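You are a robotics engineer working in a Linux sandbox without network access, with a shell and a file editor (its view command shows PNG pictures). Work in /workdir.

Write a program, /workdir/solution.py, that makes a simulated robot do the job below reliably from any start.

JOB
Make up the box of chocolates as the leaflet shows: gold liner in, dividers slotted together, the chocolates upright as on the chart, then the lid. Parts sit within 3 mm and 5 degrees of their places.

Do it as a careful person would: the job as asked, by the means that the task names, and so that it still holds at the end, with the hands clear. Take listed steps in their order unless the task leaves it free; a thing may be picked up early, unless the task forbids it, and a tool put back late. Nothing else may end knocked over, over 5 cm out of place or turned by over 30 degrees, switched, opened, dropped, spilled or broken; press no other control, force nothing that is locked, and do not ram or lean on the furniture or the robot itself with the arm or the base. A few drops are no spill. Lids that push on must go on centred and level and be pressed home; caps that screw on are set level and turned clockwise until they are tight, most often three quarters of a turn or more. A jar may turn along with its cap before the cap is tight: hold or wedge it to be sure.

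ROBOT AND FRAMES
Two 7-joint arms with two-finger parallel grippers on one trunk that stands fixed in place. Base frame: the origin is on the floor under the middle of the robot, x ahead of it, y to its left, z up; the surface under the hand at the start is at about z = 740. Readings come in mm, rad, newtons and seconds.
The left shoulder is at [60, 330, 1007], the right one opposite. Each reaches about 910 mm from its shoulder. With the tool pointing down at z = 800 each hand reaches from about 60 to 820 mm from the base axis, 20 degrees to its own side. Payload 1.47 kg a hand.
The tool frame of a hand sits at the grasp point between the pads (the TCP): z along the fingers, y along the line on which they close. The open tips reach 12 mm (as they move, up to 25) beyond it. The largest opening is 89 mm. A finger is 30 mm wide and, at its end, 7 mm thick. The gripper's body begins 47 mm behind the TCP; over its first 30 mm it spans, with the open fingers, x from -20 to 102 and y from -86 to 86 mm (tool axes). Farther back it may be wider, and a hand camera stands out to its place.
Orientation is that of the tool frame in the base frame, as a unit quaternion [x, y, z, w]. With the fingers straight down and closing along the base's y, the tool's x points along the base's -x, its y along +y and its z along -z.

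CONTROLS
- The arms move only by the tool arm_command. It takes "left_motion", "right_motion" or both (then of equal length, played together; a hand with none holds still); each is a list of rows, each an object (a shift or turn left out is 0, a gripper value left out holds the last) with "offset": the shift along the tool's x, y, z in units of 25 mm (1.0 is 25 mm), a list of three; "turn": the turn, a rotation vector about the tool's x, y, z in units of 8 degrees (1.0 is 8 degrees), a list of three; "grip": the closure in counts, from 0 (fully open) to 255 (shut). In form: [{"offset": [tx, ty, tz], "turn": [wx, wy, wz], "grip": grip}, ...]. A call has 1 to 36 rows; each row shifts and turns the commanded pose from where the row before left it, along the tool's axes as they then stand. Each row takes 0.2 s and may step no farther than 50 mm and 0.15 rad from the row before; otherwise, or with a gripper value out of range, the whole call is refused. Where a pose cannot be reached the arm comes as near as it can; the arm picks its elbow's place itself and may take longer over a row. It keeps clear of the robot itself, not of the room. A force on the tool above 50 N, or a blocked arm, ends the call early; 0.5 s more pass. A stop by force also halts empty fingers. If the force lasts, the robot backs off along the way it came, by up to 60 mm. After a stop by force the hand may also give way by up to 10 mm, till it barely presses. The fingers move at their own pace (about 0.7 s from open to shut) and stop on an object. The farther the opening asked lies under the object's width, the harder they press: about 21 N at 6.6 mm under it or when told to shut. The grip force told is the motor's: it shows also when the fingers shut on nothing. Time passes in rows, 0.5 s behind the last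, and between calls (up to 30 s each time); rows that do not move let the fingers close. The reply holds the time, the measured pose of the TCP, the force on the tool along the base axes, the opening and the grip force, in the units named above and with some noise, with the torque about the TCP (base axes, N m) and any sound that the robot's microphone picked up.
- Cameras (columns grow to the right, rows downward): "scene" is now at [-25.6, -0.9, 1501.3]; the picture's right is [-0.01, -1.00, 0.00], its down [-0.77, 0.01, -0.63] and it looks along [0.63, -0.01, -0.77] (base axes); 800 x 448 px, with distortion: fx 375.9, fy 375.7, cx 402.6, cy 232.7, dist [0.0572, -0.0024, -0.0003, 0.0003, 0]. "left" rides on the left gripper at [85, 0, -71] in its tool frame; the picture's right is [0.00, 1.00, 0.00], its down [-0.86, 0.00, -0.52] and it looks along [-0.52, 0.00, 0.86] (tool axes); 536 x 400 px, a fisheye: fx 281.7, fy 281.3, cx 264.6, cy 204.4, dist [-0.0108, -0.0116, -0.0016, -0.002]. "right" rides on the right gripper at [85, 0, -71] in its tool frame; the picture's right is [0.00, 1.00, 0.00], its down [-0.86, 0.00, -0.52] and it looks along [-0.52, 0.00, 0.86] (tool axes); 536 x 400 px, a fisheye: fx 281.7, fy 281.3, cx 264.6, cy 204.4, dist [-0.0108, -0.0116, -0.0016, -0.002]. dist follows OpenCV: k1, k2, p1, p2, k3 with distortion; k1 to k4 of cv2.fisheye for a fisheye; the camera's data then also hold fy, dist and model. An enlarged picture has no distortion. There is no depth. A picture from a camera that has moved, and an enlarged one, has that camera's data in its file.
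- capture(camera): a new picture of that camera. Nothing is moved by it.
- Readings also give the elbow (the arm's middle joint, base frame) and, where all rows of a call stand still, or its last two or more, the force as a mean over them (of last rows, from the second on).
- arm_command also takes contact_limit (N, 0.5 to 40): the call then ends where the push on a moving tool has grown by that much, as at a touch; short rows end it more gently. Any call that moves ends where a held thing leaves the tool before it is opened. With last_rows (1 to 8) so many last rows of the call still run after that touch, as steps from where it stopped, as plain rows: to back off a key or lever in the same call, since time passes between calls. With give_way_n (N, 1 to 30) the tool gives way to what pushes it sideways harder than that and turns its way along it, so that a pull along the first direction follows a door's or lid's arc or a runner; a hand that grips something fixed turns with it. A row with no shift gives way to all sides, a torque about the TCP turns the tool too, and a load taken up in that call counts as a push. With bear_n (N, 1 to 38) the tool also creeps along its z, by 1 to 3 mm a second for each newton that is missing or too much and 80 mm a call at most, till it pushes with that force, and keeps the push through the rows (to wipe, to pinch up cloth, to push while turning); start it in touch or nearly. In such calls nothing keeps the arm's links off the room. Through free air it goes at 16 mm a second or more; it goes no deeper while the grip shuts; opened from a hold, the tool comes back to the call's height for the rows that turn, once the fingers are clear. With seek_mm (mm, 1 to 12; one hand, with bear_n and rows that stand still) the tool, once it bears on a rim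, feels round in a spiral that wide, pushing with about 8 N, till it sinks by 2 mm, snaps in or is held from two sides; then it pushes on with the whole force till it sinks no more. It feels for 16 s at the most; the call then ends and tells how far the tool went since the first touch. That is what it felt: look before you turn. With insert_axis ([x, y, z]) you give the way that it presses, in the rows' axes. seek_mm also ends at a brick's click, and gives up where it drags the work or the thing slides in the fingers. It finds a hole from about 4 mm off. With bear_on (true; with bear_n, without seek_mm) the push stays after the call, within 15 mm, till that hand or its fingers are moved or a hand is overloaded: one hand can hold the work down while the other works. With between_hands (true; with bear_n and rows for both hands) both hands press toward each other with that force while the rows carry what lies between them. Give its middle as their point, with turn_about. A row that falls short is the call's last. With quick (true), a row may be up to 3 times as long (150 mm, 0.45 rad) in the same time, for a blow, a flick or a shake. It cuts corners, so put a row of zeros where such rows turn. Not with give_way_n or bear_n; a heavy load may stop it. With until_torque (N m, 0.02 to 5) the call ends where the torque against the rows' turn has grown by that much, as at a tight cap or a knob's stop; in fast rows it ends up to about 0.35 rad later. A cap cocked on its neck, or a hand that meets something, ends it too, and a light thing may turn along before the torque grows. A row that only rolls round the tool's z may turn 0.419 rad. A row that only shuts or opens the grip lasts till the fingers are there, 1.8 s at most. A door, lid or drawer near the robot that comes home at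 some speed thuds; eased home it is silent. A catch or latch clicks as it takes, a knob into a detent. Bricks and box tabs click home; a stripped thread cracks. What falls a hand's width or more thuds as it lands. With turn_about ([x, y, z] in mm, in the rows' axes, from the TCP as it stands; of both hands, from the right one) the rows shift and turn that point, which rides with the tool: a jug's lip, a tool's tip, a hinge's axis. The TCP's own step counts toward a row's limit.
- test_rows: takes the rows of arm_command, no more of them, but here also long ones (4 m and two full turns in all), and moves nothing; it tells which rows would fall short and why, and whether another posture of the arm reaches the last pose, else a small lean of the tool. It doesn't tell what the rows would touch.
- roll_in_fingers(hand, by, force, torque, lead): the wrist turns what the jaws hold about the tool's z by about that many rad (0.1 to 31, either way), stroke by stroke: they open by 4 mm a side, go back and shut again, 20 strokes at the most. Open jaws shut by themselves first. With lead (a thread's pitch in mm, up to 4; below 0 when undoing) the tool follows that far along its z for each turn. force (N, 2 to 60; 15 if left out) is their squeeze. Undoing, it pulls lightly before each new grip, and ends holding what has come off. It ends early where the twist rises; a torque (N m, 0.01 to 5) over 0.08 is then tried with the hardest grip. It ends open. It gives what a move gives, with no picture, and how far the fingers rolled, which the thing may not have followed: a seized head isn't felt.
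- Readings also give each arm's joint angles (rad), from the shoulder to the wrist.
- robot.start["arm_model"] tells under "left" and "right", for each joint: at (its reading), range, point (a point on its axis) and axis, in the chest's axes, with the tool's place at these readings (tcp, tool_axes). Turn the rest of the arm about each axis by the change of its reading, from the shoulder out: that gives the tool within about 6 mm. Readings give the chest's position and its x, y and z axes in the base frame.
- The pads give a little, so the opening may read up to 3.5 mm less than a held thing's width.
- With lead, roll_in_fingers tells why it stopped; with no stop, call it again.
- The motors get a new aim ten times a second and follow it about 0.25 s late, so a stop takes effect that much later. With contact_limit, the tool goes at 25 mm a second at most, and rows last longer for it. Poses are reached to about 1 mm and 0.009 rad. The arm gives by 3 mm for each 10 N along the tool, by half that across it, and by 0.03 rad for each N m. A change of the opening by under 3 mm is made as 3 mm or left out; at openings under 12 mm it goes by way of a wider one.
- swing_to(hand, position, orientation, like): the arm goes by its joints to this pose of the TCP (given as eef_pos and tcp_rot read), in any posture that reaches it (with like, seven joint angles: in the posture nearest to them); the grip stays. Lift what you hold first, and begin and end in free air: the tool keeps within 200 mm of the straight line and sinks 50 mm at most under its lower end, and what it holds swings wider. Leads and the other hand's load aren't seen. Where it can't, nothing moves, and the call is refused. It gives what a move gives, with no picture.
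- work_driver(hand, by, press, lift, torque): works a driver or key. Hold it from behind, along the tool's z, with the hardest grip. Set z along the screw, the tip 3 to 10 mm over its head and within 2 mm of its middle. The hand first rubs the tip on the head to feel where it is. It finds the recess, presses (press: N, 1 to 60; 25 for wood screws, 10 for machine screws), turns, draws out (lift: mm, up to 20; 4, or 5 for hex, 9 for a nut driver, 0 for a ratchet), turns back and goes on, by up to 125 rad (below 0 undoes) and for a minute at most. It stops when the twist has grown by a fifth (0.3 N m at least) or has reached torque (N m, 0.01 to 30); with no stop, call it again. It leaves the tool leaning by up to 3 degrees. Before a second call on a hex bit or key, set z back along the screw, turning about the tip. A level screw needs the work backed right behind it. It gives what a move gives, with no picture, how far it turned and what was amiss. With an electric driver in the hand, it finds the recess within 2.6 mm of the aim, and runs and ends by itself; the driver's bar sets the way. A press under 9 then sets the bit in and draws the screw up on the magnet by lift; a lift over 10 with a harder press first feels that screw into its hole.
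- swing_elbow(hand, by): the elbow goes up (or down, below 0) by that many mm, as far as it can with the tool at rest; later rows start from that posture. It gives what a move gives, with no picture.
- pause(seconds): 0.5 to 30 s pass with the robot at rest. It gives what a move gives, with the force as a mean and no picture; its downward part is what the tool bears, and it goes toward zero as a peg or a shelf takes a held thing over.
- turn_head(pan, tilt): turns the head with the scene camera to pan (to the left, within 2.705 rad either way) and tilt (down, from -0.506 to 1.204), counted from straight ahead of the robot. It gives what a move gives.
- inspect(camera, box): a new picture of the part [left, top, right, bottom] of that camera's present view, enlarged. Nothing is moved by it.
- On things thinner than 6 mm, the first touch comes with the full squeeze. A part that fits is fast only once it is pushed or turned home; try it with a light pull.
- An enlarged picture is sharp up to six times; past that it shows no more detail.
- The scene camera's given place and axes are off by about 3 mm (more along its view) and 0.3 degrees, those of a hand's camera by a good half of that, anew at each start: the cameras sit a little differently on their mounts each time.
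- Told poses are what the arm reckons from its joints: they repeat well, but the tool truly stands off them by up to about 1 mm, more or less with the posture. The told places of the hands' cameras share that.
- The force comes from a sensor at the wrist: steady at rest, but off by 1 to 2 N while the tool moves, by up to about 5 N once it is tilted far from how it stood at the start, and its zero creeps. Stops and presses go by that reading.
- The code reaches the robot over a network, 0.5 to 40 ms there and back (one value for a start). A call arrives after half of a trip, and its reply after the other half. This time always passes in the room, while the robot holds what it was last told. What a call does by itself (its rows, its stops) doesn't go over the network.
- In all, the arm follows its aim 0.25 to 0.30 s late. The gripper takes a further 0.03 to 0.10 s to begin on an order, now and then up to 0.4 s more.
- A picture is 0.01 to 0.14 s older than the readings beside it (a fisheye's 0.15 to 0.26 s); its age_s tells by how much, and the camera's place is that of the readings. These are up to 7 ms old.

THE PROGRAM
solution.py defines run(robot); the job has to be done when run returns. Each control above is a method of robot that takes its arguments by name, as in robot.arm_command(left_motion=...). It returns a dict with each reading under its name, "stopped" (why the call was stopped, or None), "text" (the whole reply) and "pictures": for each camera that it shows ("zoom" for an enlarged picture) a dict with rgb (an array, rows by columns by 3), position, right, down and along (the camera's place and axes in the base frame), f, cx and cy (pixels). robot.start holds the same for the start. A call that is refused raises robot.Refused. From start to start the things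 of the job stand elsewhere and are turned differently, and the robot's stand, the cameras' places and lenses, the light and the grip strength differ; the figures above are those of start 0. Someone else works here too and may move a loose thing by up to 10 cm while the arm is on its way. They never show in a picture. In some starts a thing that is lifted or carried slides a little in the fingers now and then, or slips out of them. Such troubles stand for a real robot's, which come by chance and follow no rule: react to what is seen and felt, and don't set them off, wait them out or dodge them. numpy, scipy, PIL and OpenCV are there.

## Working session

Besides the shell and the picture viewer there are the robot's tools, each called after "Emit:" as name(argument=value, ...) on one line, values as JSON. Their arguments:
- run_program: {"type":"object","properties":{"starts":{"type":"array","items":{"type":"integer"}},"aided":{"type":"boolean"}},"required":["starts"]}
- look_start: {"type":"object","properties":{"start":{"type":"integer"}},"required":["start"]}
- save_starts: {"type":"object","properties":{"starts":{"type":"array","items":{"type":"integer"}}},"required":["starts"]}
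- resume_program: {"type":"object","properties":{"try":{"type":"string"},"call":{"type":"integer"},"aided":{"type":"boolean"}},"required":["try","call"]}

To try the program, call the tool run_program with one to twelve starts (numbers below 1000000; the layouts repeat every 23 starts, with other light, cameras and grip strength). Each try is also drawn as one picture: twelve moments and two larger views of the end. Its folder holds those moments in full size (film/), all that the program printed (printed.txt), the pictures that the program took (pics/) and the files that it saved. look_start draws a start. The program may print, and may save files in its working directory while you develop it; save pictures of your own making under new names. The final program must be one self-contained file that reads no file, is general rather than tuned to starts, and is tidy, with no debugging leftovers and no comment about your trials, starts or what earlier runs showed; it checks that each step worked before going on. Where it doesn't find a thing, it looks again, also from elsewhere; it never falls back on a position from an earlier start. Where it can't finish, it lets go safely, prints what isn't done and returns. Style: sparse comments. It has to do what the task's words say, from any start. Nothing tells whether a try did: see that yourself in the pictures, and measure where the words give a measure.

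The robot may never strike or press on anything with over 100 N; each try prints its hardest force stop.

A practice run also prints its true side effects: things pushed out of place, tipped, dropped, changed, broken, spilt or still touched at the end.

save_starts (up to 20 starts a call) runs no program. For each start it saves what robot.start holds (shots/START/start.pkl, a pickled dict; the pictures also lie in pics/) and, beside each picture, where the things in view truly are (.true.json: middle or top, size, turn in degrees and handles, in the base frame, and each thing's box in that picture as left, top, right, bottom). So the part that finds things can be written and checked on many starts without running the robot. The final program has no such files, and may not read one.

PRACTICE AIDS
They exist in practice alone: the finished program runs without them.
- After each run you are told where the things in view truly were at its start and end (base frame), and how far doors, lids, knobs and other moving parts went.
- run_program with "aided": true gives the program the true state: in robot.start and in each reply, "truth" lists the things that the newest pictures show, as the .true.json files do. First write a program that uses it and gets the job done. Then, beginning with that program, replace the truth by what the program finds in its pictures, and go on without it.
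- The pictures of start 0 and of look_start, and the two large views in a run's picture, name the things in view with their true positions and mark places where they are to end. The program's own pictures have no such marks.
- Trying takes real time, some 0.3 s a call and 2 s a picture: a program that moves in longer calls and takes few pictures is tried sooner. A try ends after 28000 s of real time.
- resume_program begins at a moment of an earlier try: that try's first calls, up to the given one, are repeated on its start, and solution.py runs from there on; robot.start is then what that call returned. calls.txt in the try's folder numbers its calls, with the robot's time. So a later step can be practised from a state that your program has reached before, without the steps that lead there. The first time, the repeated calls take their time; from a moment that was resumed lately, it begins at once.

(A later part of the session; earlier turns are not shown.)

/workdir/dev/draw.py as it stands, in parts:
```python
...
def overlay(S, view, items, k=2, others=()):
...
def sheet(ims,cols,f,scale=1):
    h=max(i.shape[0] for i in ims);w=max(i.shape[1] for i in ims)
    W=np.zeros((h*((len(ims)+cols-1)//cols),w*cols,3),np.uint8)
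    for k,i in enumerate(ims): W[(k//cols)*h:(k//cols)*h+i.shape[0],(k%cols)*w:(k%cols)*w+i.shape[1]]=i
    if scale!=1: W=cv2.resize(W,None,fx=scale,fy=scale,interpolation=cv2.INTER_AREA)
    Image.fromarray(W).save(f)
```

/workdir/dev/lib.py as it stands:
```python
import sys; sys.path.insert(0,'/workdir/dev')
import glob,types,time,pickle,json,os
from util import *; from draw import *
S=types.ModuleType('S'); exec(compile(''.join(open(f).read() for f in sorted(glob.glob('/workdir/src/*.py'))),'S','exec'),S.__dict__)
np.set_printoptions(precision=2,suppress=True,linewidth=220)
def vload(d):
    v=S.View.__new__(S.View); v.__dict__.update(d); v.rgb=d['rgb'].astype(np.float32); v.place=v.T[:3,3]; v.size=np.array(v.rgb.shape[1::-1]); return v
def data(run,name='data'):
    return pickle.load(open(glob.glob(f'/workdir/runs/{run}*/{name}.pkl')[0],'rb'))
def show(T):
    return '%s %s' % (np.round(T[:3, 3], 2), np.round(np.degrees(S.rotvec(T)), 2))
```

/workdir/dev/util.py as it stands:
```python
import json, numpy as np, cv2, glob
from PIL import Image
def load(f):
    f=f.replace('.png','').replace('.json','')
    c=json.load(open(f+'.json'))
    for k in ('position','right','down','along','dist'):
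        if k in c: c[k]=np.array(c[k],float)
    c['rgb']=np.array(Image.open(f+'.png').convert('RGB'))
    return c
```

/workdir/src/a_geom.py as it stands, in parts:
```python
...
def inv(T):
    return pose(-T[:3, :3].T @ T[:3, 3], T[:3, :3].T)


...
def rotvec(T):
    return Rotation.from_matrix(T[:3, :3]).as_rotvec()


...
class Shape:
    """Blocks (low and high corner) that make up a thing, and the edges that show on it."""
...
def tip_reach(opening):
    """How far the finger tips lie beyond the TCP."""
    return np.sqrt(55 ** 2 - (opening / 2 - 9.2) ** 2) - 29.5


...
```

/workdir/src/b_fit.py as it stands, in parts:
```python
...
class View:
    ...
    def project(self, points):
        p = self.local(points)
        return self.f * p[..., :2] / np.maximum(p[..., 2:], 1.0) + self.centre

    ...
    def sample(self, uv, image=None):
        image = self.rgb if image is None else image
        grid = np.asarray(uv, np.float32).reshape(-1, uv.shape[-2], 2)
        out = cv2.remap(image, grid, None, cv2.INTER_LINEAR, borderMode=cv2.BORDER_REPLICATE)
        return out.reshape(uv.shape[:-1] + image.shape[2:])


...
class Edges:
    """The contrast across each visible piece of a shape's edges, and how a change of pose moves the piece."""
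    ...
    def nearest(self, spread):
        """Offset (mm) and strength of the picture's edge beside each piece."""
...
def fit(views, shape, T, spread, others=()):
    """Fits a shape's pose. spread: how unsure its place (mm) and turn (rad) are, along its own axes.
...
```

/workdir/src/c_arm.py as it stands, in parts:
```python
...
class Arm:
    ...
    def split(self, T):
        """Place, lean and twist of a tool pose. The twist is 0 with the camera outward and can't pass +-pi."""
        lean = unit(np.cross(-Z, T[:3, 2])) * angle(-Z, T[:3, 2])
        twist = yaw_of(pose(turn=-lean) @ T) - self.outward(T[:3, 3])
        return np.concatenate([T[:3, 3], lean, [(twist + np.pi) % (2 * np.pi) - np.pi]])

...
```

Emit:
run_program(starts=[38,39,40,41,42,43,44,45,46,47,48])

```text
start 38: the program ran to its end; ended at 19 s after 20 calls; force stops 0; side effects: none; picture: runs/013_start38/film.png
truly, at the start (base frame, mm): red box bottom middle [585.0, -1.0, 756.0], turned 69.0 degrees; gold liner middle [737.0, 280.0, 758.0], turned -90.0 degrees; long divider middle [620.0, -230.0, 762.0], turned -90.0 degrees; long divider middle [650.0, -230.0, 762.0], turned -90.0 degrees; short divider middle [530.0, -230.0, 762.0], turned -90.0 degrees; short divider middle [560.0, -230.0, 762.0], turned -90.0 degrees; short divider middle [590.0, -230.0, 762.0], turned -90.0 degrees; raspberry chocolate middle [506.0, 225.0, 758.0], turned -23.0 degrees; white chocolate middle [477.0, 352.0, 758.0], turned 125.0 degrees; green tea chocolate middle [589.0, 261.0, 758.0], turned -52.0 degrees; dark chocolate middle [499.0, 438.0, 758.0], turned 139.0 degrees; gold foil chocolate middle [367.0, 84.0, 750.0], turned 90.0 degrees; strawberry chocolate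 middle [556.0, 357.0, 758.0], turned 98.0 degrees; strawberry chocolate middle [496.0, 292.0, 758.0], turned -122.0 degrees; gold foil chocolate middle [775.0, 8.0, 760.0], turned -34.0 degrees; dark chocolate middle [597.0, 444.0, 758.0], turned 78.0 degrees
truly, at the end (base frame, mm): red box bottom middle [585.0, -1.0, 756.0], turned 69.0 degrees; gold liner middle [737.0, 280.0, 758.0], turned -90.0 degrees; long divider middle [620.0, -230.0, 762.0], turned -90.0 degrees; long divider middle [650.0, -230.0, 762.0], turned -90.0 degrees; short divider middle [530.0, -230.0, 762.0], turned -90.0 degrees; short divider middle [560.0, -230.0, 762.0], turned -90.0 degrees; short divider middle [590.0, -230.0, 762.0], turned -90.0 degrees; raspberry chocolate middle [506.0, 225.0, 758.0], turned -23.0 degrees; white chocolate middle [477.0, 352.0, 758.0], turned 125.0 degrees; green tea chocolate middle [589.0, 261.0, 758.0], turned -52.0 degrees; dark chocolate middle [499.0, 438.0, 758.0], turned 139.0 degrees; gold foil chocolate middle [367.0, 84.0, 750.0], turned 90.0 degrees; strawberry chocolate middle [556.0, 357.0, 758.0], turned 98.0 degrees; strawberry chocolate middle [496.0, 292.0, 758.0], turned -122.0 degrees; gold foil chocolate middle [775.0, 8.0, 760.0], turned -34.0 degrees; dark chocolate middle [597.0, 444.0, 758.0], turned 78.0 degrees

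start 39: the program ran to its end; ended at 11 s after 19 calls; force stops 0; side effects: none; picture: runs/013_start39/film.png
truly, at the start (base frame, mm): red box bottom middle [635.0, -20.0, 754.0], turned -90.0 degrees; gold liner middle [787.0, 230.0, 758.0], turned -90.0 degrees; long divider middle [670.0, -280.0, 762.0], turned -90.0 degrees; long divider middle [700.0, -280.0, 762.0], turned -90.0 degrees; short divider middle [580.0, -280.0, 762.0], turned -90.0 degrees; short divider middle [610.0, -280.0, 762.0], turned -90.0 degrees; short divider middle [640.0, -280.0, 762.0], turned -90.0 degrees; raspberry chocolate middle [536.0, 153.0, 758.0], turned 164.0 degrees; white chocolate middle [611.0, 358.0, 758.0], turned 0.0 degrees; green tea chocolate middle [473.0, 132.0, 750.0], turned -127.0 degrees; dark chocolate middle [565.0, 395.0, 758.0], turned 94.0 degrees; gold foil chocolate middle [585.0, 211.0, 758.0], turned -81.0 degrees; strawberry chocolate middle [559.0, 327.0, 758.0], turned 64.0 degrees; strawberry chocolate middle [673.0, 246.0, 758.0], turned 137.0 degrees; gold foil chocolate middle [802.0, -5.0, 760.0], turned 122.0 degrees; dark chocolate middle [670.0, 375.0, 758.0], turned -90.0 degrees
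truly, at the end (base frame, mm): red box bottom middle [635.0, -20.0, 754.0], turned -90.0 degrees; gold liner middle [787.0, 230.0, 758.0], turned -90.0 degrees; long divider middle [670.0, -280.0, 762.0], turned -90.0 degrees; long divider middle [700.0, -280.0, 762.0], turned -90.0 degrees; short divider middle [580.0, -280.0, 762.0], turned -90.0 degrees; short divider middle [610.0, -280.0, 762.0], turned -90.0 degrees; short divider middle [640.0, -280.0, 762.0], turned -90.0 degrees; raspberry chocolate middle [536.0, 153.0, 758.0], turned 164.0 degrees; white chocolate middle [611.0, 358.0, 758.0], turned 0.0 degrees; green tea chocolate middle [473.0, 132.0, 750.0], turned -127.0 degrees; dark chocolate middle [565.0, 395.0, 758.0], turned 94.0 degrees; gold foil chocolate middle [585.0, 211.0, 758.0], turned -81.0 degrees; strawberry chocolate middle [559.0, 327.0, 758.0], turned 64.0 degrees; strawberry chocolate middle [673.0, 246.0, 758.0], turned 137.0 degrees; gold foil chocolate middle [802.0, -5.0, 760.0], turned 122.0 degrees; dark chocolate middle [670.0, 375.0, 758.0], turned -90.0 degrees

start 40: the program ran to its end; ended at 12 s after 19 calls; force stops 0; side effects: none; picture: runs/013_start40/film.png
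truly, at the start (base frame, mm): red box bottom middle [603.0, 21.0, 754.0], turned -26.0 degrees; gold liner middle [787.0, 280.0, 758.0], turned -90.0 degrees; long divider middle [670.0, -230.0, 762.0], turned -90.0 degrees; long divider middle [700.0, -230.0, 762.0], turned -90.0 degrees; short divider middle [580.0, -230.0, 762.0], turned -90.0 degrees; short divider middle [610.0, -230.0, 762.0], turned -90.0 degrees; short divider middle [640.0, -230.0, 762.0], turned -90.0 degrees; raspberry chocolate middle [564.0, 150.0, 758.0], turned 90.0 degrees; white chocolate middle [546.0, 320.0, 758.0], turned -65.0 degrees; green tea chocolate middle [534.0, 250.0, 758.0], turned 131.0 degrees; dark chocolate middle [551.0, 450.0, 758.0], turned -169.0 degrees; gold foil chocolate middle [612.0, 270.0, 758.0], turned 154.0 degrees; strawberry chocolate middle [538.0, 381.0, 758.0], turned 86.0 degrees; strawberry chocolate middle [640.0, 326.0, 758.0], turned -85.0 degrees; gold foil chocolate middle [780.0, -87.0, 758.0], turned 46.0 degrees; dark chocolate middle [768.0, 414.0, 758.0], turned 155.0 degrees
truly, at the end (base frame, mm): red box bottom middle [603.0, 21.0, 754.0], turned -26.0 degrees; gold liner middle [787.0, 280.0, 758.0], turned -90.0 degrees; long divider middle [670.0, -230.0, 762.0], turned -90.0 degrees; long divider middle [700.0, -230.0, 762.0], turned -90.0 degrees; short divider middle [580.0, -230.0, 762.0], turned -90.0 degrees; short divider middle [610.0, -230.0, 762.0], turned -90.0 degrees; short divider middle [640.0, -230.0, 762.0], turned -90.0 degrees; raspberry chocolate middle [564.0, 150.0, 758.0], turned 90.0 degrees; white chocolate middle [546.0, 320.0, 758.0], turned -65.0 degrees; green tea chocolate middle [534.0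, 250.0, 758.0], turned 131.0 degrees; dark chocolate middle [551.0, 450.0, 758.0], turned -169.0 degrees; gold foil chocolate middle [612.0, 270.0, 758.0], turned 154.0 degrees; strawberry chocolate middle [538.0, 381.0, 758.0], turned 86.0 degrees; strawberry chocolate middle [640.0, 326.0, 758.0], turned -85.0 degrees; gold foil chocolate middle [780.0, -87.0, 758.0], turned 46.0 degrees; dark chocolate middle [768.0, 414.0, 758.0], turned 155.0 degrees

start 41: the program ran to its end; ended at 18 s after 20 calls; force stops 0; side effects: none; picture: runs/013_start41/film.png
truly, at the start (base frame, mm): red box bottom middle [635.0, 30.0, 754.0], turned -90.0 degrees; gold liner middle [787.0, 280.0, 758.0], turned -90.0 degrees; long divider middle [670.0, -230.0, 762.0], turned -90.0 degrees; long divider middle [700.0, -230.0, 762.0], turned -90.0 degrees; short divider middle [580.0, -230.0, 762.0], turned -90.0 degrees; short divider middle [610.0, -230.0, 762.0], turned -90.0 degrees; short divider middle [640.0, -230.0, 762.0], turned -90.0 degrees; raspberry chocolate middle [408.0, 219.0, 750.0], turned 153.0 degrees; white chocolate middle [513.0, 346.0, 754.0], turned 33.0 degrees; green tea chocolate middle [649.0, 259.0, 758.0], turned -126.0 degrees; dark chocolate middle [610.0, 425.0, 758.0], turned -90.0 degrees; gold foil chocolate middle [422.0, 47.0, 750.0], turned 76.0 degrees; strawberry chocolate middle [512.0, 415.0, 754.0], turned -143.0 degrees; strawberry chocolate middle [589.0, 308.0, 758.0], turned -43.0 degrees; gold foil chocolate middle [735.0, 93.0, 760.0], turned 107.0 degrees; dark chocolate middle [793.0, 398.0, 758.0], turned -52.0 degrees
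truly, at the end (base frame, mm): red box bottom middle [635.0, 30.0, 754.0], turned -90.0 degrees; gold liner middle [787.0, 280.0, 758.0], turned -90.0 degrees; long divider middle [670.0, -230.0, 762.0], turned -90.0 degrees; long divider middle [700.0, -230.0, 762.0], turned -90.0 degrees; short divider middle [580.0, -230.0, 762.0], turned -90.0 degrees; short divider middle [610.0, -230.0, 762.0], turned -90.0 degrees; short divider middle [640.0, -230.0, 762.0], turned -90.0 degrees; raspberry chocolate middle [408.0, 219.0, 750.0], turned 153.0 degrees; white chocolate middle [513.0, 346.0, 754.0], turned 33.0 degrees; green tea chocolate middle [649.0, 259.0, 758.0], turned -126.0 degrees; dark chocolate middle [610.0, 425.0, 758.0], turned -90.0 degrees; gold foil chocolate middle [422.0, 47.0, 750.0], turned 76.0 degrees; strawberry chocolate middle [512.0, 415.0, 754.0], turned -143.0 degrees; strawberry chocolate middle [589.0, 308.0, 758.0], turned -43.0 degrees; gold foil chocolate middle [735.0, 93.0, 760.0], turned 107.0 degrees; dark chocolate middle [793.0, 398.0, 758.0], turned -52.0 degrees

start 42: the program ran to its end; ended at 11 s after 19 calls; force stops 0; side effects: none; picture: runs/013_start42/film.png
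truly, at the start (base frame, mm): red box bottom middle [544.0, -52.0, 753.0], turned 174.0 degrees; gold liner middle [926.0, 276.0, 758.0], turned 178.0 degrees; long divider middle [720.0, -280.0, 762.0], turned -90.0 degrees; long divider middle [750.0, -280.0, 762.0], turned -90.0 degrees; short divider middle [630.0, -280.0, 762.0], turned -90.0 degrees; short divider middle [660.0, -280.0, 762.0], turned -90.0 degrees; short divider middle [690.0, -280.0, 762.0], turned -90.0 degrees; raspberry chocolate middle [595.0, 67.0, 758.0], turned 151.0 degrees; white chocolate middle [586.0, 294.0, 758.0], turned -76.0 degrees; green tea chocolate middle [703.0, 111.0, 758.0], turned 80.0 degrees; dark chocolate middle [625.0, 397.0, 758.0], turned 67.0 degrees; gold foil chocolate middle [702.0, 170.0, 758.0], turned 90.0 degrees; strawberry chocolate middle [639.0, 341.0, 758.0], turned -10.0 degrees; strawberry chocolate middle [708.0, 331.0, 758.0], turned 61.0 degrees; gold foil chocolate middle [790.0, -62.0, 760.0], turned -55.0 degrees; dark chocolate middle [764.0, 398.0, 758.0], turned -115.0 degrees
truly, at the end (base frame, mm): red box bottom middle [544.0, -52.0, 753.0], turned 174.0 degrees; gold liner middle [926.0, 276.0, 758.0], turned 178.0 degrees; long divider middle [720.0, -280.0, 762.0], turned -90.0 degrees; long divider middle [750.0, -280.0, 762.0], turned -90.0 degrees; short divider middle [630.0, -280.0, 762.0], turned -90.0 degrees; short divider middle [660.0, -280.0, 762.0], turned -90.0 degrees; short divider middle [690.0, -280.0, 762.0], turned -90.0 degrees; raspberry chocolate middle [595.0, 67.0, 758.0], turned 151.0 degrees; white chocolate middle [586.0, 294.0, 758.0], turned -76.0 degrees; green tea chocolate middle [703.0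, 111.0, 758.0], turned 80.0 degrees; dark chocolate middle [625.0, 397.0, 758.0], turned 67.0 degrees; gold foil chocolate middle [702.0, 170.0, 758.0], turned 90.0 degrees; strawberry chocolate middle [639.0, 341.0, 758.0], turned -10.0 degrees; strawberry chocolate middle [708.0, 331.0, 758.0], turned 61.0 degrees; gold foil chocolate middle [790.0, -62.0, 760.0], turned -55.0 degrees; dark chocolate middle [764.0, 398.0, 758.0], turned -115.0 degrees

start 43: the program ran to its end; ended at 12 s after 19 calls; force stops 0; side effects: none; picture: runs/013_start43/film.png
truly, at the start (base frame, mm): red box bottom middle [430.0, -83.0, 752.0], turned -174.0 degrees; gold liner middle [797.0, 270.0, 758.0], turned -23.0 degrees; long divider middle [620.0, -330.0, 762.0], turned -90.0 degrees; long divider middle [650.0, -330.0, 762.0], turned -90.0 degrees; short divider middle [530.0, -330.0, 762.0], turned -90.0 degrees; short divider middle [560.0, -330.0, 762.0], turned -90.0 degrees; short divider middle [590.0, -330.0, 762.0], turned -90.0 degrees; raspberry chocolate middle [622.0, 165.0, 758.0], turned 18.0 degrees; white chocolate middle [437.0, 211.0, 750.0], turned -152.0 degrees; green tea chocolate middle [463.0, 116.0, 754.0], turned 158.0 degrees; dark chocolate middle [560.0, 325.0, 758.0], turned -90.0 degrees; gold foil chocolate middle [491.0, 67.0, 758.0], turned 169.0 degrees; strawberry chocolate middle [462.0, 318.0, 754.0], turned 15.0 degrees; strawberry chocolate middle [544.0, 193.0, 758.0], turned 64.0 degrees; gold foil chocolate middle [733.0, 30.0, 760.0], turned -108.0 degrees; dark chocolate middle [654.0, 333.0, 758.0], turned 172.0 degrees
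truly, at the end (base frame, mm): red box bottom middle [430.0, -83.0, 752.0], turned -174.0 degrees; gold liner middle [797.0, 270.0, 758.0], turned -23.0 degrees; long divider middle [620.0, -330.0, 762.0], turned -90.0 degrees; long divider middle [650.0, -330.0, 762.0], turned -90.0 degrees; short divider middle [530.0, -330.0, 762.0], turned -90.0 degrees; short divider middle [560.0, -330.0, 762.0], turned -90.0 degrees; short divider middle [590.0, -330.0, 762.0], turned -90.0 degrees; raspberry chocolate middle [622.0, 165.0, 758.0], turned 18.0 degrees; white chocolate middle [437.0, 211.0, 750.0], turned -152.0 degrees; green tea chocolate middle [463.0, 116.0, 754.0], turned 158.0 degrees; dark chocolate middle [560.0, 325.0, 758.0], turned -90.0 degrees; gold foil chocolate middle [491.0, 67.0, 758.0], turned 169.0 degrees; strawberry chocolate middle [462.0, 318.0, 754.0], turned 15.0 degrees; strawberry chocolate middle [544.0, 193.0, 758.0], turned 64.0 degrees; gold foil chocolate middle [733.0, 30.0, 760.0], turned -108.0 degrees; dark chocolate middle [654.0, 333.0, 758.0], turned 172.0 degrees

start 44: the program ran to its end; ended at 18 s after 20 calls; force stops 0; side effects: none; picture: runs/013_start44/film.png
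truly, at the start (base frame, mm): red box bottom middle [599.0, -77.0, 754.0], turned -29.0 degrees; gold liner middle [837.0, 180.0, 758.0], turned -90.0 degrees; long divider middle [720.0, -330.0, 762.0], turned -90.0 degrees; long divider middle [750.0, -330.0, 762.0], turned -90.0 degrees; short divider middle [630.0, -330.0, 762.0], turned -90.0 degrees; short divider middle [660.0, -330.0, 762.0], turned -90.0 degrees; short divider middle [690.0, -330.0, 762.0], turned -90.0 degrees; raspberry chocolate middle [612.0, 166.0, 758.0], turned -57.0 degrees; white chocolate middle [546.0, 214.0, 750.0], turned -10.0 degrees; green tea chocolate middle [563.0, 65.0, 754.0], turned 66.0 degrees; dark chocolate middle [606.0, 355.0, 758.0], turned 114.0 degrees; gold foil chocolate middle [621.0, 111.0, 758.0], turned -45.0 degrees; strawberry chocolate middle [657.0, 254.0, 758.0], turned 3.0 degrees; strawberry chocolate middle [607.0, 301.0, 758.0], turned 87.0 degrees; gold foil chocolate middle [863.0, -161.0, 760.0], turned -38.0 degrees; dark chocolate middle [797.0, 321.0, 758.0], turned 110.0 degrees
truly, at the end (base frame, mm): red box bottom middle [599.0, -77.0, 754.0], turned -29.0 degrees; gold liner middle [837.0, 180.0, 758.0], turned -90.0 degrees; long divider middle [720.0, -330.0, 762.0], turned -90.0 degrees; long divider middle [750.0, -330.0, 762.0], turned -90.0 degrees; short divider middle [630.0, -330.0, 762.0], turned -90.0 degrees; short divider middle [660.0, -330.0, 762.0], turned -90.0 degrees; short divider middle [690.0, -330.0, 762.0], turned -90.0 degrees; raspberry chocolate middle [612.0, 166.0, 758.0], turned -57.0 degrees; white chocolate middle [546.0, 214.0, 750.0], turned -10.0 degrees; green tea chocolate middle [563.0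, 65.0, 754.0], turned 66.0 degrees; dark chocolate middle [606.0, 355.0, 758.0], turned 114.0 degrees; gold foil chocolate middle [621.0, 111.0, 758.0], turned -45.0 degrees; strawberry chocolate middle [657.0, 254.0, 758.0], turned 3.0 degrees; strawberry chocolate middle [607.0, 301.0, 758.0], turned 87.0 degrees; gold foil chocolate middle [863.0, -161.0, 760.0], turned -38.0 degrees; dark chocolate middle [797.0, 321.0, 758.0], turned 110.0 degrees

start 45: the program ran to its end; ended at 11 s after 19 calls; force stops 0; side effects: none; picture: runs/013_start45/film.png
truly, at the start (base frame, mm): red box bottom middle [625.0, -42.0, 754.0], turned 1.0 degrees; gold liner middle [805.0, 291.0, 758.0], turned 18.0 degrees; long divider middle [670.0, -280.0, 762.0], turned -90.0 degrees; long divider middle [700.0, -280.0, 762.0], turned -90.0 degrees; short divider middle [580.0, -280.0, 762.0], turned -90.0 degrees; short divider middle [610.0, -280.0, 762.0], turned -90.0 degrees; short divider middle [640.0, -280.0, 762.0], turned -90.0 degrees; raspberry chocolate middle [587.0, 116.0, 758.0], turned -130.0 degrees; white chocolate middle [481.0, 297.0, 750.0], turned -25.0 degrees; green tea chocolate middle [611.0, 66.0, 758.0], turned 142.0 degrees; dark chocolate middle [585.0, 393.0, 758.0], turned 71.0 degrees; gold foil chocolate middle [495.0, 77.0, 750.0], turned 77.0 degrees; strawberry chocolate middle [664.0, 242.0, 758.0], turned -2.0 degrees; strawberry chocolate middle [561.0, 277.0, 758.0], turned 38.0 degrees; gold foil chocolate middle [743.0, 91.0, 758.0], turned -125.0 degrees; dark chocolate middle [670.0, 375.0, 758.0], turned -90.0 degrees
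truly, at the end (base frame, mm): red box bottom middle [625.0, -42.0, 754.0], turned 1.0 degrees; gold liner middle [805.0, 291.0, 758.0], turned 18.0 degrees; long divider middle [670.0, -280.0, 762.0], turned -90.0 degrees; long divider middle [700.0, -280.0, 762.0], turned -90.0 degrees; short divider middle [580.0, -280.0, 762.0], turned -90.0 degrees; short divider middle [610.0, -280.0, 762.0], turned -90.0 degrees; short divider middle [640.0, -280.0, 762.0], turned -90.0 degrees; raspberry chocolate middle [587.0, 116.0, 758.0], turned -130.0 degrees; white chocolate middle [481.0, 297.0, 750.0], turned -25.0 degrees; green tea chocolate middle [611.0, 66.0, 758.0], turned 142.0 degrees; dark chocolate middle [585.0, 393.0, 758.0], turned 71.0 degrees; gold foil chocolate middle [495.0, 77.0, 750.0], turned 77.0 degrees; strawberry chocolate middle [664.0, 242.0, 758.0], turned -2.0 degrees; strawberry chocolate middle [561.0, 277.0, 758.0], turned 38.0 degrees; gold foil chocolate middle [743.0, 91.0, 758.0], turned -125.0 degrees; dark chocolate middle [670.0, 375.0, 758.0], turned -90.0 degrees

start 46: the program ran to its end; ended at 12 s after 19 calls; force stops 0; side effects: none; picture: runs/013_start46/film.png
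truly, at the start (base frame, mm): red box bottom middle [499.0, 7.0, 753.0], turned 82.0 degrees; gold liner middle [787.0, 230.0, 758.0], turned -90.0 degrees; long divider middle [670.0, -280.0, 762.0], turned -90.0 degrees; long divider middle [700.0, -280.0, 762.0], turned -90.0 degrees; short divider middle [580.0, -280.0, 762.0], turned -90.0 degrees; short divider middle [610.0, -280.0, 762.0], turned -90.0 degrees; short divider middle [640.0, -280.0, 762.0], turned -90.0 degrees; raspberry chocolate middle [651.0, 54.0, 758.0], turned -113.0 degrees; white chocolate middle [516.0, 249.0, 755.0], turned 143.0 degrees; green tea chocolate middle [539.0, 163.0, 758.0], turned -77.0 degrees; dark chocolate middle [610.0, 375.0, 758.0], turned -90.0 degrees; gold foil chocolate middle [452.0, 161.0, 750.0], turned 92.0 degrees; strawberry chocolate middle [515.0, 341.0, 755.0], turned -76.0 degrees; strawberry chocolate middle [569.0, 318.0, 758.0], turned -116.0 degrees; gold foil chocolate middle [764.0, 14.0, 760.0], turned 50.0 degrees; dark chocolate middle [750.0, 384.0, 758.0], turned -42.0 degrees
truly, at the end (base frame, mm): red box bottom middle [499.0, 7.0, 753.0], turned 82.0 degrees; gold liner middle [787.0, 230.0, 758.0], turned -90.0 degrees; long divider middle [670.0, -280.0, 762.0], turned -90.0 degrees; long divider middle [700.0, -280.0, 762.0], turned -90.0 degrees; short divider middle [580.0, -280.0, 762.0], turned -90.0 degrees; short divider middle [610.0, -280.0, 762.0], turned -90.0 degrees; short divider middle [640.0, -280.0, 762.0], turned -90.0 degrees; raspberry chocolate middle [651.0, 54.0, 758.0], turned -113.0 degrees; white chocolate middle [516.0, 249.0, 755.0], turned 143.0 degrees; green tea chocolate middle [539.0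, 163.0, 758.0], turned -77.0 degrees; dark chocolate middle [610.0, 375.0, 758.0], turned -90.0 degrees; gold foil chocolate middle [452.0, 161.0, 750.0], turned 92.0 degrees; strawberry chocolate middle [515.0, 341.0, 755.0], turned -76.0 degrees; strawberry chocolate middle [569.0, 318.0, 758.0], turned -116.0 degrees; gold foil chocolate middle [764.0, 14.0, 760.0], turned 50.0 degrees; dark chocolate middle [750.0, 384.0, 758.0], turned -42.0 degrees

start 47: the program ran to its end; ended at 12 s after 19 calls; force stops 0; side effects: none; picture: runs/013_start47/film.png
truly, at the start (base frame, mm): red box bottom middle [636.0, 4.0, 756.0], turned 18.0 degrees; gold liner middle [787.0, 280.0, 758.0], turned -90.0 degrees; long divider middle [670.0, -230.0, 762.0], turned -90.0 degrees; long divider middle [700.0, -230.0, 762.0], turned -90.0 degrees; short divider middle [580.0, -230.0, 762.0], turned -90.0 degrees; short divider middle [610.0, -230.0, 762.0], turned -90.0 degrees; short divider middle [640.0, -230.0, 762.0], turned -90.0 degrees; raspberry chocolate middle [628.0, 194.0, 758.0], turned 77.0 degrees; white chocolate middle [670.0, 404.0, 758.0], turned -121.0 degrees; green tea chocolate middle [383.0, 161.0, 750.0], turned 4.0 degrees; dark chocolate middle [551.0, 436.0, 758.0], turned 90.0 degrees; gold foil chocolate middle [673.0, 272.0, 758.0], turned -154.0 degrees; strawberry chocolate middle [579.0, 287.0, 758.0], turned -122.0 degrees; strawberry chocolate middle [516.0, 350.0, 755.0], turned 119.0 degrees; gold foil chocolate middle [816.0, -93.0, 758.0], turned -54.0 degrees; dark chocolate middle [724.0, 406.0, 758.0], turned 62.0 degrees
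truly, at the end (base frame, mm): red box bottom middle [636.0, 4.0, 756.0], turned 18.0 degrees; gold liner middle [787.0, 280.0, 758.0], turned -90.0 degrees; long divider middle [670.0, -230.0, 762.0], turned -90.0 degrees; long divider middle [700.0, -230.0, 762.0], turned -90.0 degrees; short divider middle [580.0, -230.0, 762.0], turned -90.0 degrees; short divider middle [610.0, -230.0, 762.0], turned -90.0 degrees; short divider middle [640.0, -230.0, 762.0], turned -90.0 degrees; raspberry chocolate middle [628.0, 194.0, 758.0], turned 77.0 degrees; white chocolate middle [670.0, 404.0, 758.0], turned -121.0 degrees; green tea chocolate middle [383.0, 161.0, 750.0], turned 4.0 degrees; dark chocolate middle [551.0, 436.0, 758.0], turned 90.0 degrees; gold foil chocolate middle [673.0, 272.0, 758.0], turned -154.0 degrees; strawberry chocolate middle [579.0, 287.0, 758.0], turned -122.0 degrees; strawberry chocolate middle [516.0, 350.0, 755.0], turned 119.0 degrees; gold foil chocolate middle [816.0, -93.0, 758.0], turned -54.0 degrees; dark chocolate middle [724.0, 406.0, 758.0], turned 62.0 degrees

start 48: the program ran to its end; ended at 11 s after 19 calls; force stops 0; side effects: none; picture: runs/013_start48/film.png
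truly, at the start (base frame, mm): red box bottom middle [554.0, -30.0, 753.0], turned 91.0 degrees; gold liner middle [905.0, 249.0, 758.0], turned 94.0 degrees; long divider middle [720.0, -330.0, 762.0], turned -90.0 degrees; long divider middle [750.0, -330.0, 762.0], turned -90.0 degrees; short divider middle [630.0, -330.0, 762.0], turned -90.0 degrees; short divider middle [660.0, -330.0, 762.0], turned -90.0 degrees; short divider middle [690.0, -330.0, 762.0], turned -90.0 degrees; raspberry chocolate middle [665.0, -69.0, 758.0], turned 51.0 degrees; white chocolate middle [579.0, 204.0, 758.0], turned 103.0 degrees; green tea chocolate middle [613.0, 99.0, 758.0], turned -65.0 degrees; dark chocolate middle [601.0, 347.0, 758.0], turned 50.0 degrees; gold foil chocolate middle [685.0, 83.0, 758.0], turned -73.0 degrees; strawberry chocolate middle [626.0, 266.0, 758.0], turned 140.0 degrees; strawberry chocolate middle [678.0, 278.0, 758.0], turned 105.0 degrees; gold foil chocolate middle [795.0, -177.0, 759.0], turned 157.0 degrees; dark chocolate middle [786.0, 298.0, 758.0], turned -40.0 degrees
truly, at the end (base frame, mm): red box bottom middle [554.0, -30.0, 753.0], turned 91.0 degrees; gold liner middle [905.0, 249.0, 758.0], turned 94.0 degrees; long divider middle [720.0, -330.0, 762.0], turned -90.0 degrees; long divider middle [750.0, -330.0, 762.0], turned -90.0 degrees; short divider middle [630.0, -330.0, 762.0], turned -90.0 degrees; short divider middle [660.0, -330.0, 762.0], turned -90.0 degrees; short divider middle [690.0, -330.0, 762.0], turned -90.0 degrees; raspberry chocolate middle [665.0, -69.0, 758.0], turned 51.0 degrees; white chocolate middle [579.0, 204.0, 758.0], turned 103.0 degrees; green tea chocolate middle [613.0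, 99.0, 758.0], turned -65.0 degrees; dark chocolate middle [601.0, 347.0, 758.0], turned 50.0 degrees; gold foil chocolate middle [685.0, 83.0, 758.0], turned -73.0 degrees; strawberry chocolate middle [626.0, 266.0, 758.0], turned 140.0 degrees; strawberry chocolate middle [678.0, 278.0, 758.0], turned 105.0 degrees; gold foil chocolate middle [795.0, -177.0, 759.0], turned 157.0 degrees; dark chocolate middle [786.0, 298.0, 758.0], turned -40.0 degrees
```

```bash
cd /workdir; ls runs; ls runs/012*
```

```text
002_start1
004_start0
005_start23
005_start24
005_start25
006_start3
007_start3
008_start3
009_start3
010_start3
011_start26
012_start27
012_start28
012_start29
012_start30
012_start31
012_start32
012_start33
012_start34
012_start35
012_start36
012_start37
013_start38
013_start39
013_start40
013_start41
013_start42
013_start43
013_start44
013_start45
013_start46
013_start47
013_start48
runs/012_start27:
calls.txt
data.pkl
film
film.png
log.txt
pics
printed.txt
solution.py

runs/012_start28:
calls.txt
data.pkl
film
film.png
log.txt
pics
printed.txt
solution.py

runs/012_start29:
calls.txt
data.pkl
film
film.png
log.txt
pics
printed.txt
solution.py

runs/012_start30:
calls.txt
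data.pkl
film
film.png
log.txt
pics
printed.txt
solution.py

runs/012_start31:
calls.txt
data.pkl
film
film.png
log.txt
pics
printed.txt
solution.py

runs/012_start32:
calls.txt
data.pkl
film
film.png
log.txt
pics
printed.txt
solution.py

runs/012_start33:
calls.txt
data.pkl
film
film.png
log.txt
pics
printed.txt
solution.py

runs/012_start34:
calls.txt
data.pkl
film
film.png
log.txt
pics
printed.txt
solution.py

runs/012_start35:
calls.txt
data.pkl
film
film.png
log.txt
pics
printed.txt
solution.py

runs/012_start36:
calls.txt
data.pkl
film
film.png
log.txt
pics
printed.txt
solution.py

runs/012_start37:
calls.txt
data.pkl
film
film.png
log.txt
pics
printed.txt
solution.py
```

```bash
cd /workdir
cat > dev/a10.py <<'E'
from lib import *
def make(d,op):
    w,t=op/2,S.tip_reach(op); a,b,c,o,e,f,g=d
    blocks=[];edges=[]
    for s in (-1,1):
        for x0,x1,y0,y1,z in ((-c,15,w+a,w+2,t-b),(-15,e,w+2,w+o,t-f)):
            blocks.append(((x0,min(s*y0,s*y1),t-45),(x1,max(s*y0,s*y1),z)))
        edges+=[((12,s*(w+a),t-b),(-12,s*(w+a),t-b)),((-c,s*(w+a),t-b-3),(-c,s*(w+a),t-35)),
                ((e,s*(w+o),t-5),(e,s*(w+o),t-16)),((e,s*(w+2.8),t-f),(e,s*(w+o-.6),t-f))]
    return S.Shape(blocks,edges,(-.33,-.33,-.33),piece=5.),np.array(edges)
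if __name__=='__main__':
    V=[]
    for f in sorted(glob.glob('/workdir/runs/01[123]*/data.pkl')):
        D=pickle.load(open(f,'rb'))
        for h in S.HANDS: V.append([vload(v) for v in D[h]])
    for vs in V:
        for v in vs: v.T0=v.tool; v.tool=None
    d=np.array([0,1,15,7,16,1.,0])
    for it in range(4):
        H=np.zeros((6,6));g=np.zeros(6);res=[]
        for vs in V:
            r=[]
            for v in vs:
                sh,E0=make(d,v.opening)
                T,q=S.fit([v],sh,v.T0,[1.5,1.5,1.5,.002,.002,.002]); M=S.inv(v.T0)@T
                x0=np.r_[M[:3,3],S.rotvec(M)]; r.append(np.r_[x0[:3],x0[3:]*1000,q])
                e=S.Edges(v,sh,T,(),1.5,False); off,st=e.nearest(.5); J=np.zeros((e.count,6))
                for k in range(6):
                    d2=d.copy();d2[k]+=.01;dE=(make(d2,v.opening)[1]-E0).mean(1)/.01; J[:,k]=(dE[e.line]*e.jacobian[:,:3]).sum(1)
                W=st/(1+(off/.3)**2)/.15**2
                Jp=e.jacobian; Pp=np.diag(np.array([1.,1,1,.002,.002,.002])**-2)
                A=(Jp.T*W)@Jp+Pp; B=(Jp.T*W)@J; gp=Jp.T@(W*off)-Pp@x0
                H+=(J.T*W)@J-B.T@np.linalg.solve(A,B); g+=J.T@(W*off)-B.T@np.linalg.solve(A,gp)
            res.append(r)
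        res=np.array(res); d[:6]+=np.linalg.solve(H+np.eye(6)*3,g)
        print(d,'\n mean',res.mean(0).round(2).tolist(),'\n std',res.std(0).round(2).tolist(),'\n diff std',(res[:,0]-res[:,1]).std(0), 'minq',res[...,6].min())
    print('left',res[::2].mean(0),'right',res[1::2].mean(0))
    print(res[:8,:,:3].reshape(8,6))
    sheet([overlay(S,v,[(make(d,v.opening)[0],S.fit([v],make(d,v.opening)[0],v.T0,[1.5,1.5,1.5,.002,.002,.002])[0])],1) for v in V[5]+V[6]],4,'m1.png')
E
cd dev; time python3 a10.py
```

```text
[ 0.08  2.11 15.1   7.24 15.18  1.87  0.  ] 
 mean [[0.1, 0.16, -1.42, 0.04, -0.03, 0.0, 0.89], [0.06, 0.2, -1.43, 0.09, -0.05, -0.07, 0.94]] 
 std [[1.41, 1.24, 1.74, 0.9, 0.05, 0.76, 0.08], [1.49, 1.19, 1.68, 0.37, 0.04, 0.36, 0.05]] 
 diff std [0.96 0.42 1.19 0.63 0.05 0.53 0.1 ] minq 0.6428571428571429
[ 0.04  2.46 14.87  7.14 15.41  3.02  0.  ] 
 mean [[0.26, 0.16, -0.49, 0.08, -0.01, -0.02, 0.95], [-0.19, 0.22, -0.12, 0.04, -0.02, -0.03, 0.96]] 
 std [[1.56, 1.21, 1.78, 0.87, 0.1, 0.72, 0.05], [1.59, 1.21, 1.56, 0.44, 0.04, 0.5, 0.03]] 
 diff std [0.28 0.05 0.44 0.5  0.1  0.39 0.07] minq 0.7857142857142857
[ 0.01  2.62 14.7   7.04 15.64  3.55  0.  ] 
 mean [[0.12, 0.16, -0.2, 0.16, 0.0, -0.08, 1.0], [-0.14, 0.21, 0.02, 0.06, -0.01, -0.04, 1.0]] 
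 std [[1.56, 1.21, 1.82, 0.96, 0.11, 0.79, 0.02], [1.58, 1.21, 1.72, 0.54, 0.04, 0.59, 0.0]] 
 diff std [0.28 0.04 0.37 0.46 0.1  0.33 0.02] minq 0.8571428571428571
[-0.01  2.7  14.6   6.97 15.79  3.78  0.  ] 
 mean [[0.04, 0.16, -0.09, 0.12, 0.01, -0.06, 1.0], [-0.02, 0.21, 0.03, 0.07, -0.0, -0.04, 1.0]] 
 std [[1.56, 1.21, 1.82, 1.05, 0.12, 0.91, 0.0], [1.57, 1.2, 1.72, 0.55, 0.04, 0.61, 0.0]] 
 diff std [0.27 0.03 0.39 0.53 0.11 0.41 0.  ] minq 1.0
left [[ 0.27  0.22  0.89  0.49  0.02 -0.32  1.  ]
 [ 0.23  0.27  0.97  0.19 -0.   -0.12  1.  ]] right [[-0.19  0.11 -1.07 -0.25  0.    0.21  1.  ]
 [-0.26  0.15 -0.91 -0.06 -0.01  0.03  1.  ]]
[[ 0.94  1.39  2.16  0.8   1.43  2.4 ]
 [-1.27  0.38  0.07 -0.85  0.4  -0.35]
 [-0.59 -0.25 -0.38 -0.79 -0.2  -0.03]
 [-2.81  0.78  0.04 -2.91  0.78  0.21]
 [-1.08 -1.25  2.07 -0.68 -1.18  1.49]
 [ 1.55 -2.02 -1.93  1.48 -1.99 -1.87]
 [ 1.69  1.95  0.97  1.52  2.06  1.22]
 [ 0.09  0.46 -0.52 -0.36  0.52  0.09]]
real	0m10.428s
user	0m10.325s
sys	0m0.292s
```

```bash
cd /workdir
cat > dev/a11.py <<'E'
from lib import *
def ortho(tiles,z=756,k=2.):
    xs=np.arange(1050,250,-k);ys=np.arange(640,-620,-k)
    P=np.stack(np.broadcast_arrays(xs[:,None],ys[None],z),-1)
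    out=np.zeros(P.shape,np.float32);best=np.zeros(P.shape[:2])
    for v in tiles:
        uv=v.project(P); m=np.minimum(uv,v.size-1-uv).min(-1); kk=m>best
        out[kk]=v.sample(uv,cv2.GaussianBlur(v.rgb,(0,0),1.))[kk]; best=np.maximum(best,m)
    return out
RUNS=sorted(glob.glob('/workdir/runs/01[123]*/data.pkl'),key=lambda f:int(f.split('start')[1].split('/')[0])%23)
if __name__=='__main__':
    ims=[ortho([vload(t) for t in pickle.load(open(f,'rb'))['tiles']]).astype(np.uint8) for f in RUNS]
    for i,im in enumerate(ims): cv2.putText(im,str(i),(5,25),0,1,(0,255,255),2)
    sheet(ims[:12],3,'m1.png'); sheet(ims[12:],3,'m2.png')
E
cd dev; time python3 a11.py
```

```text
real	0m6.025s
user	0m5.744s
sys	0m0.659s
```

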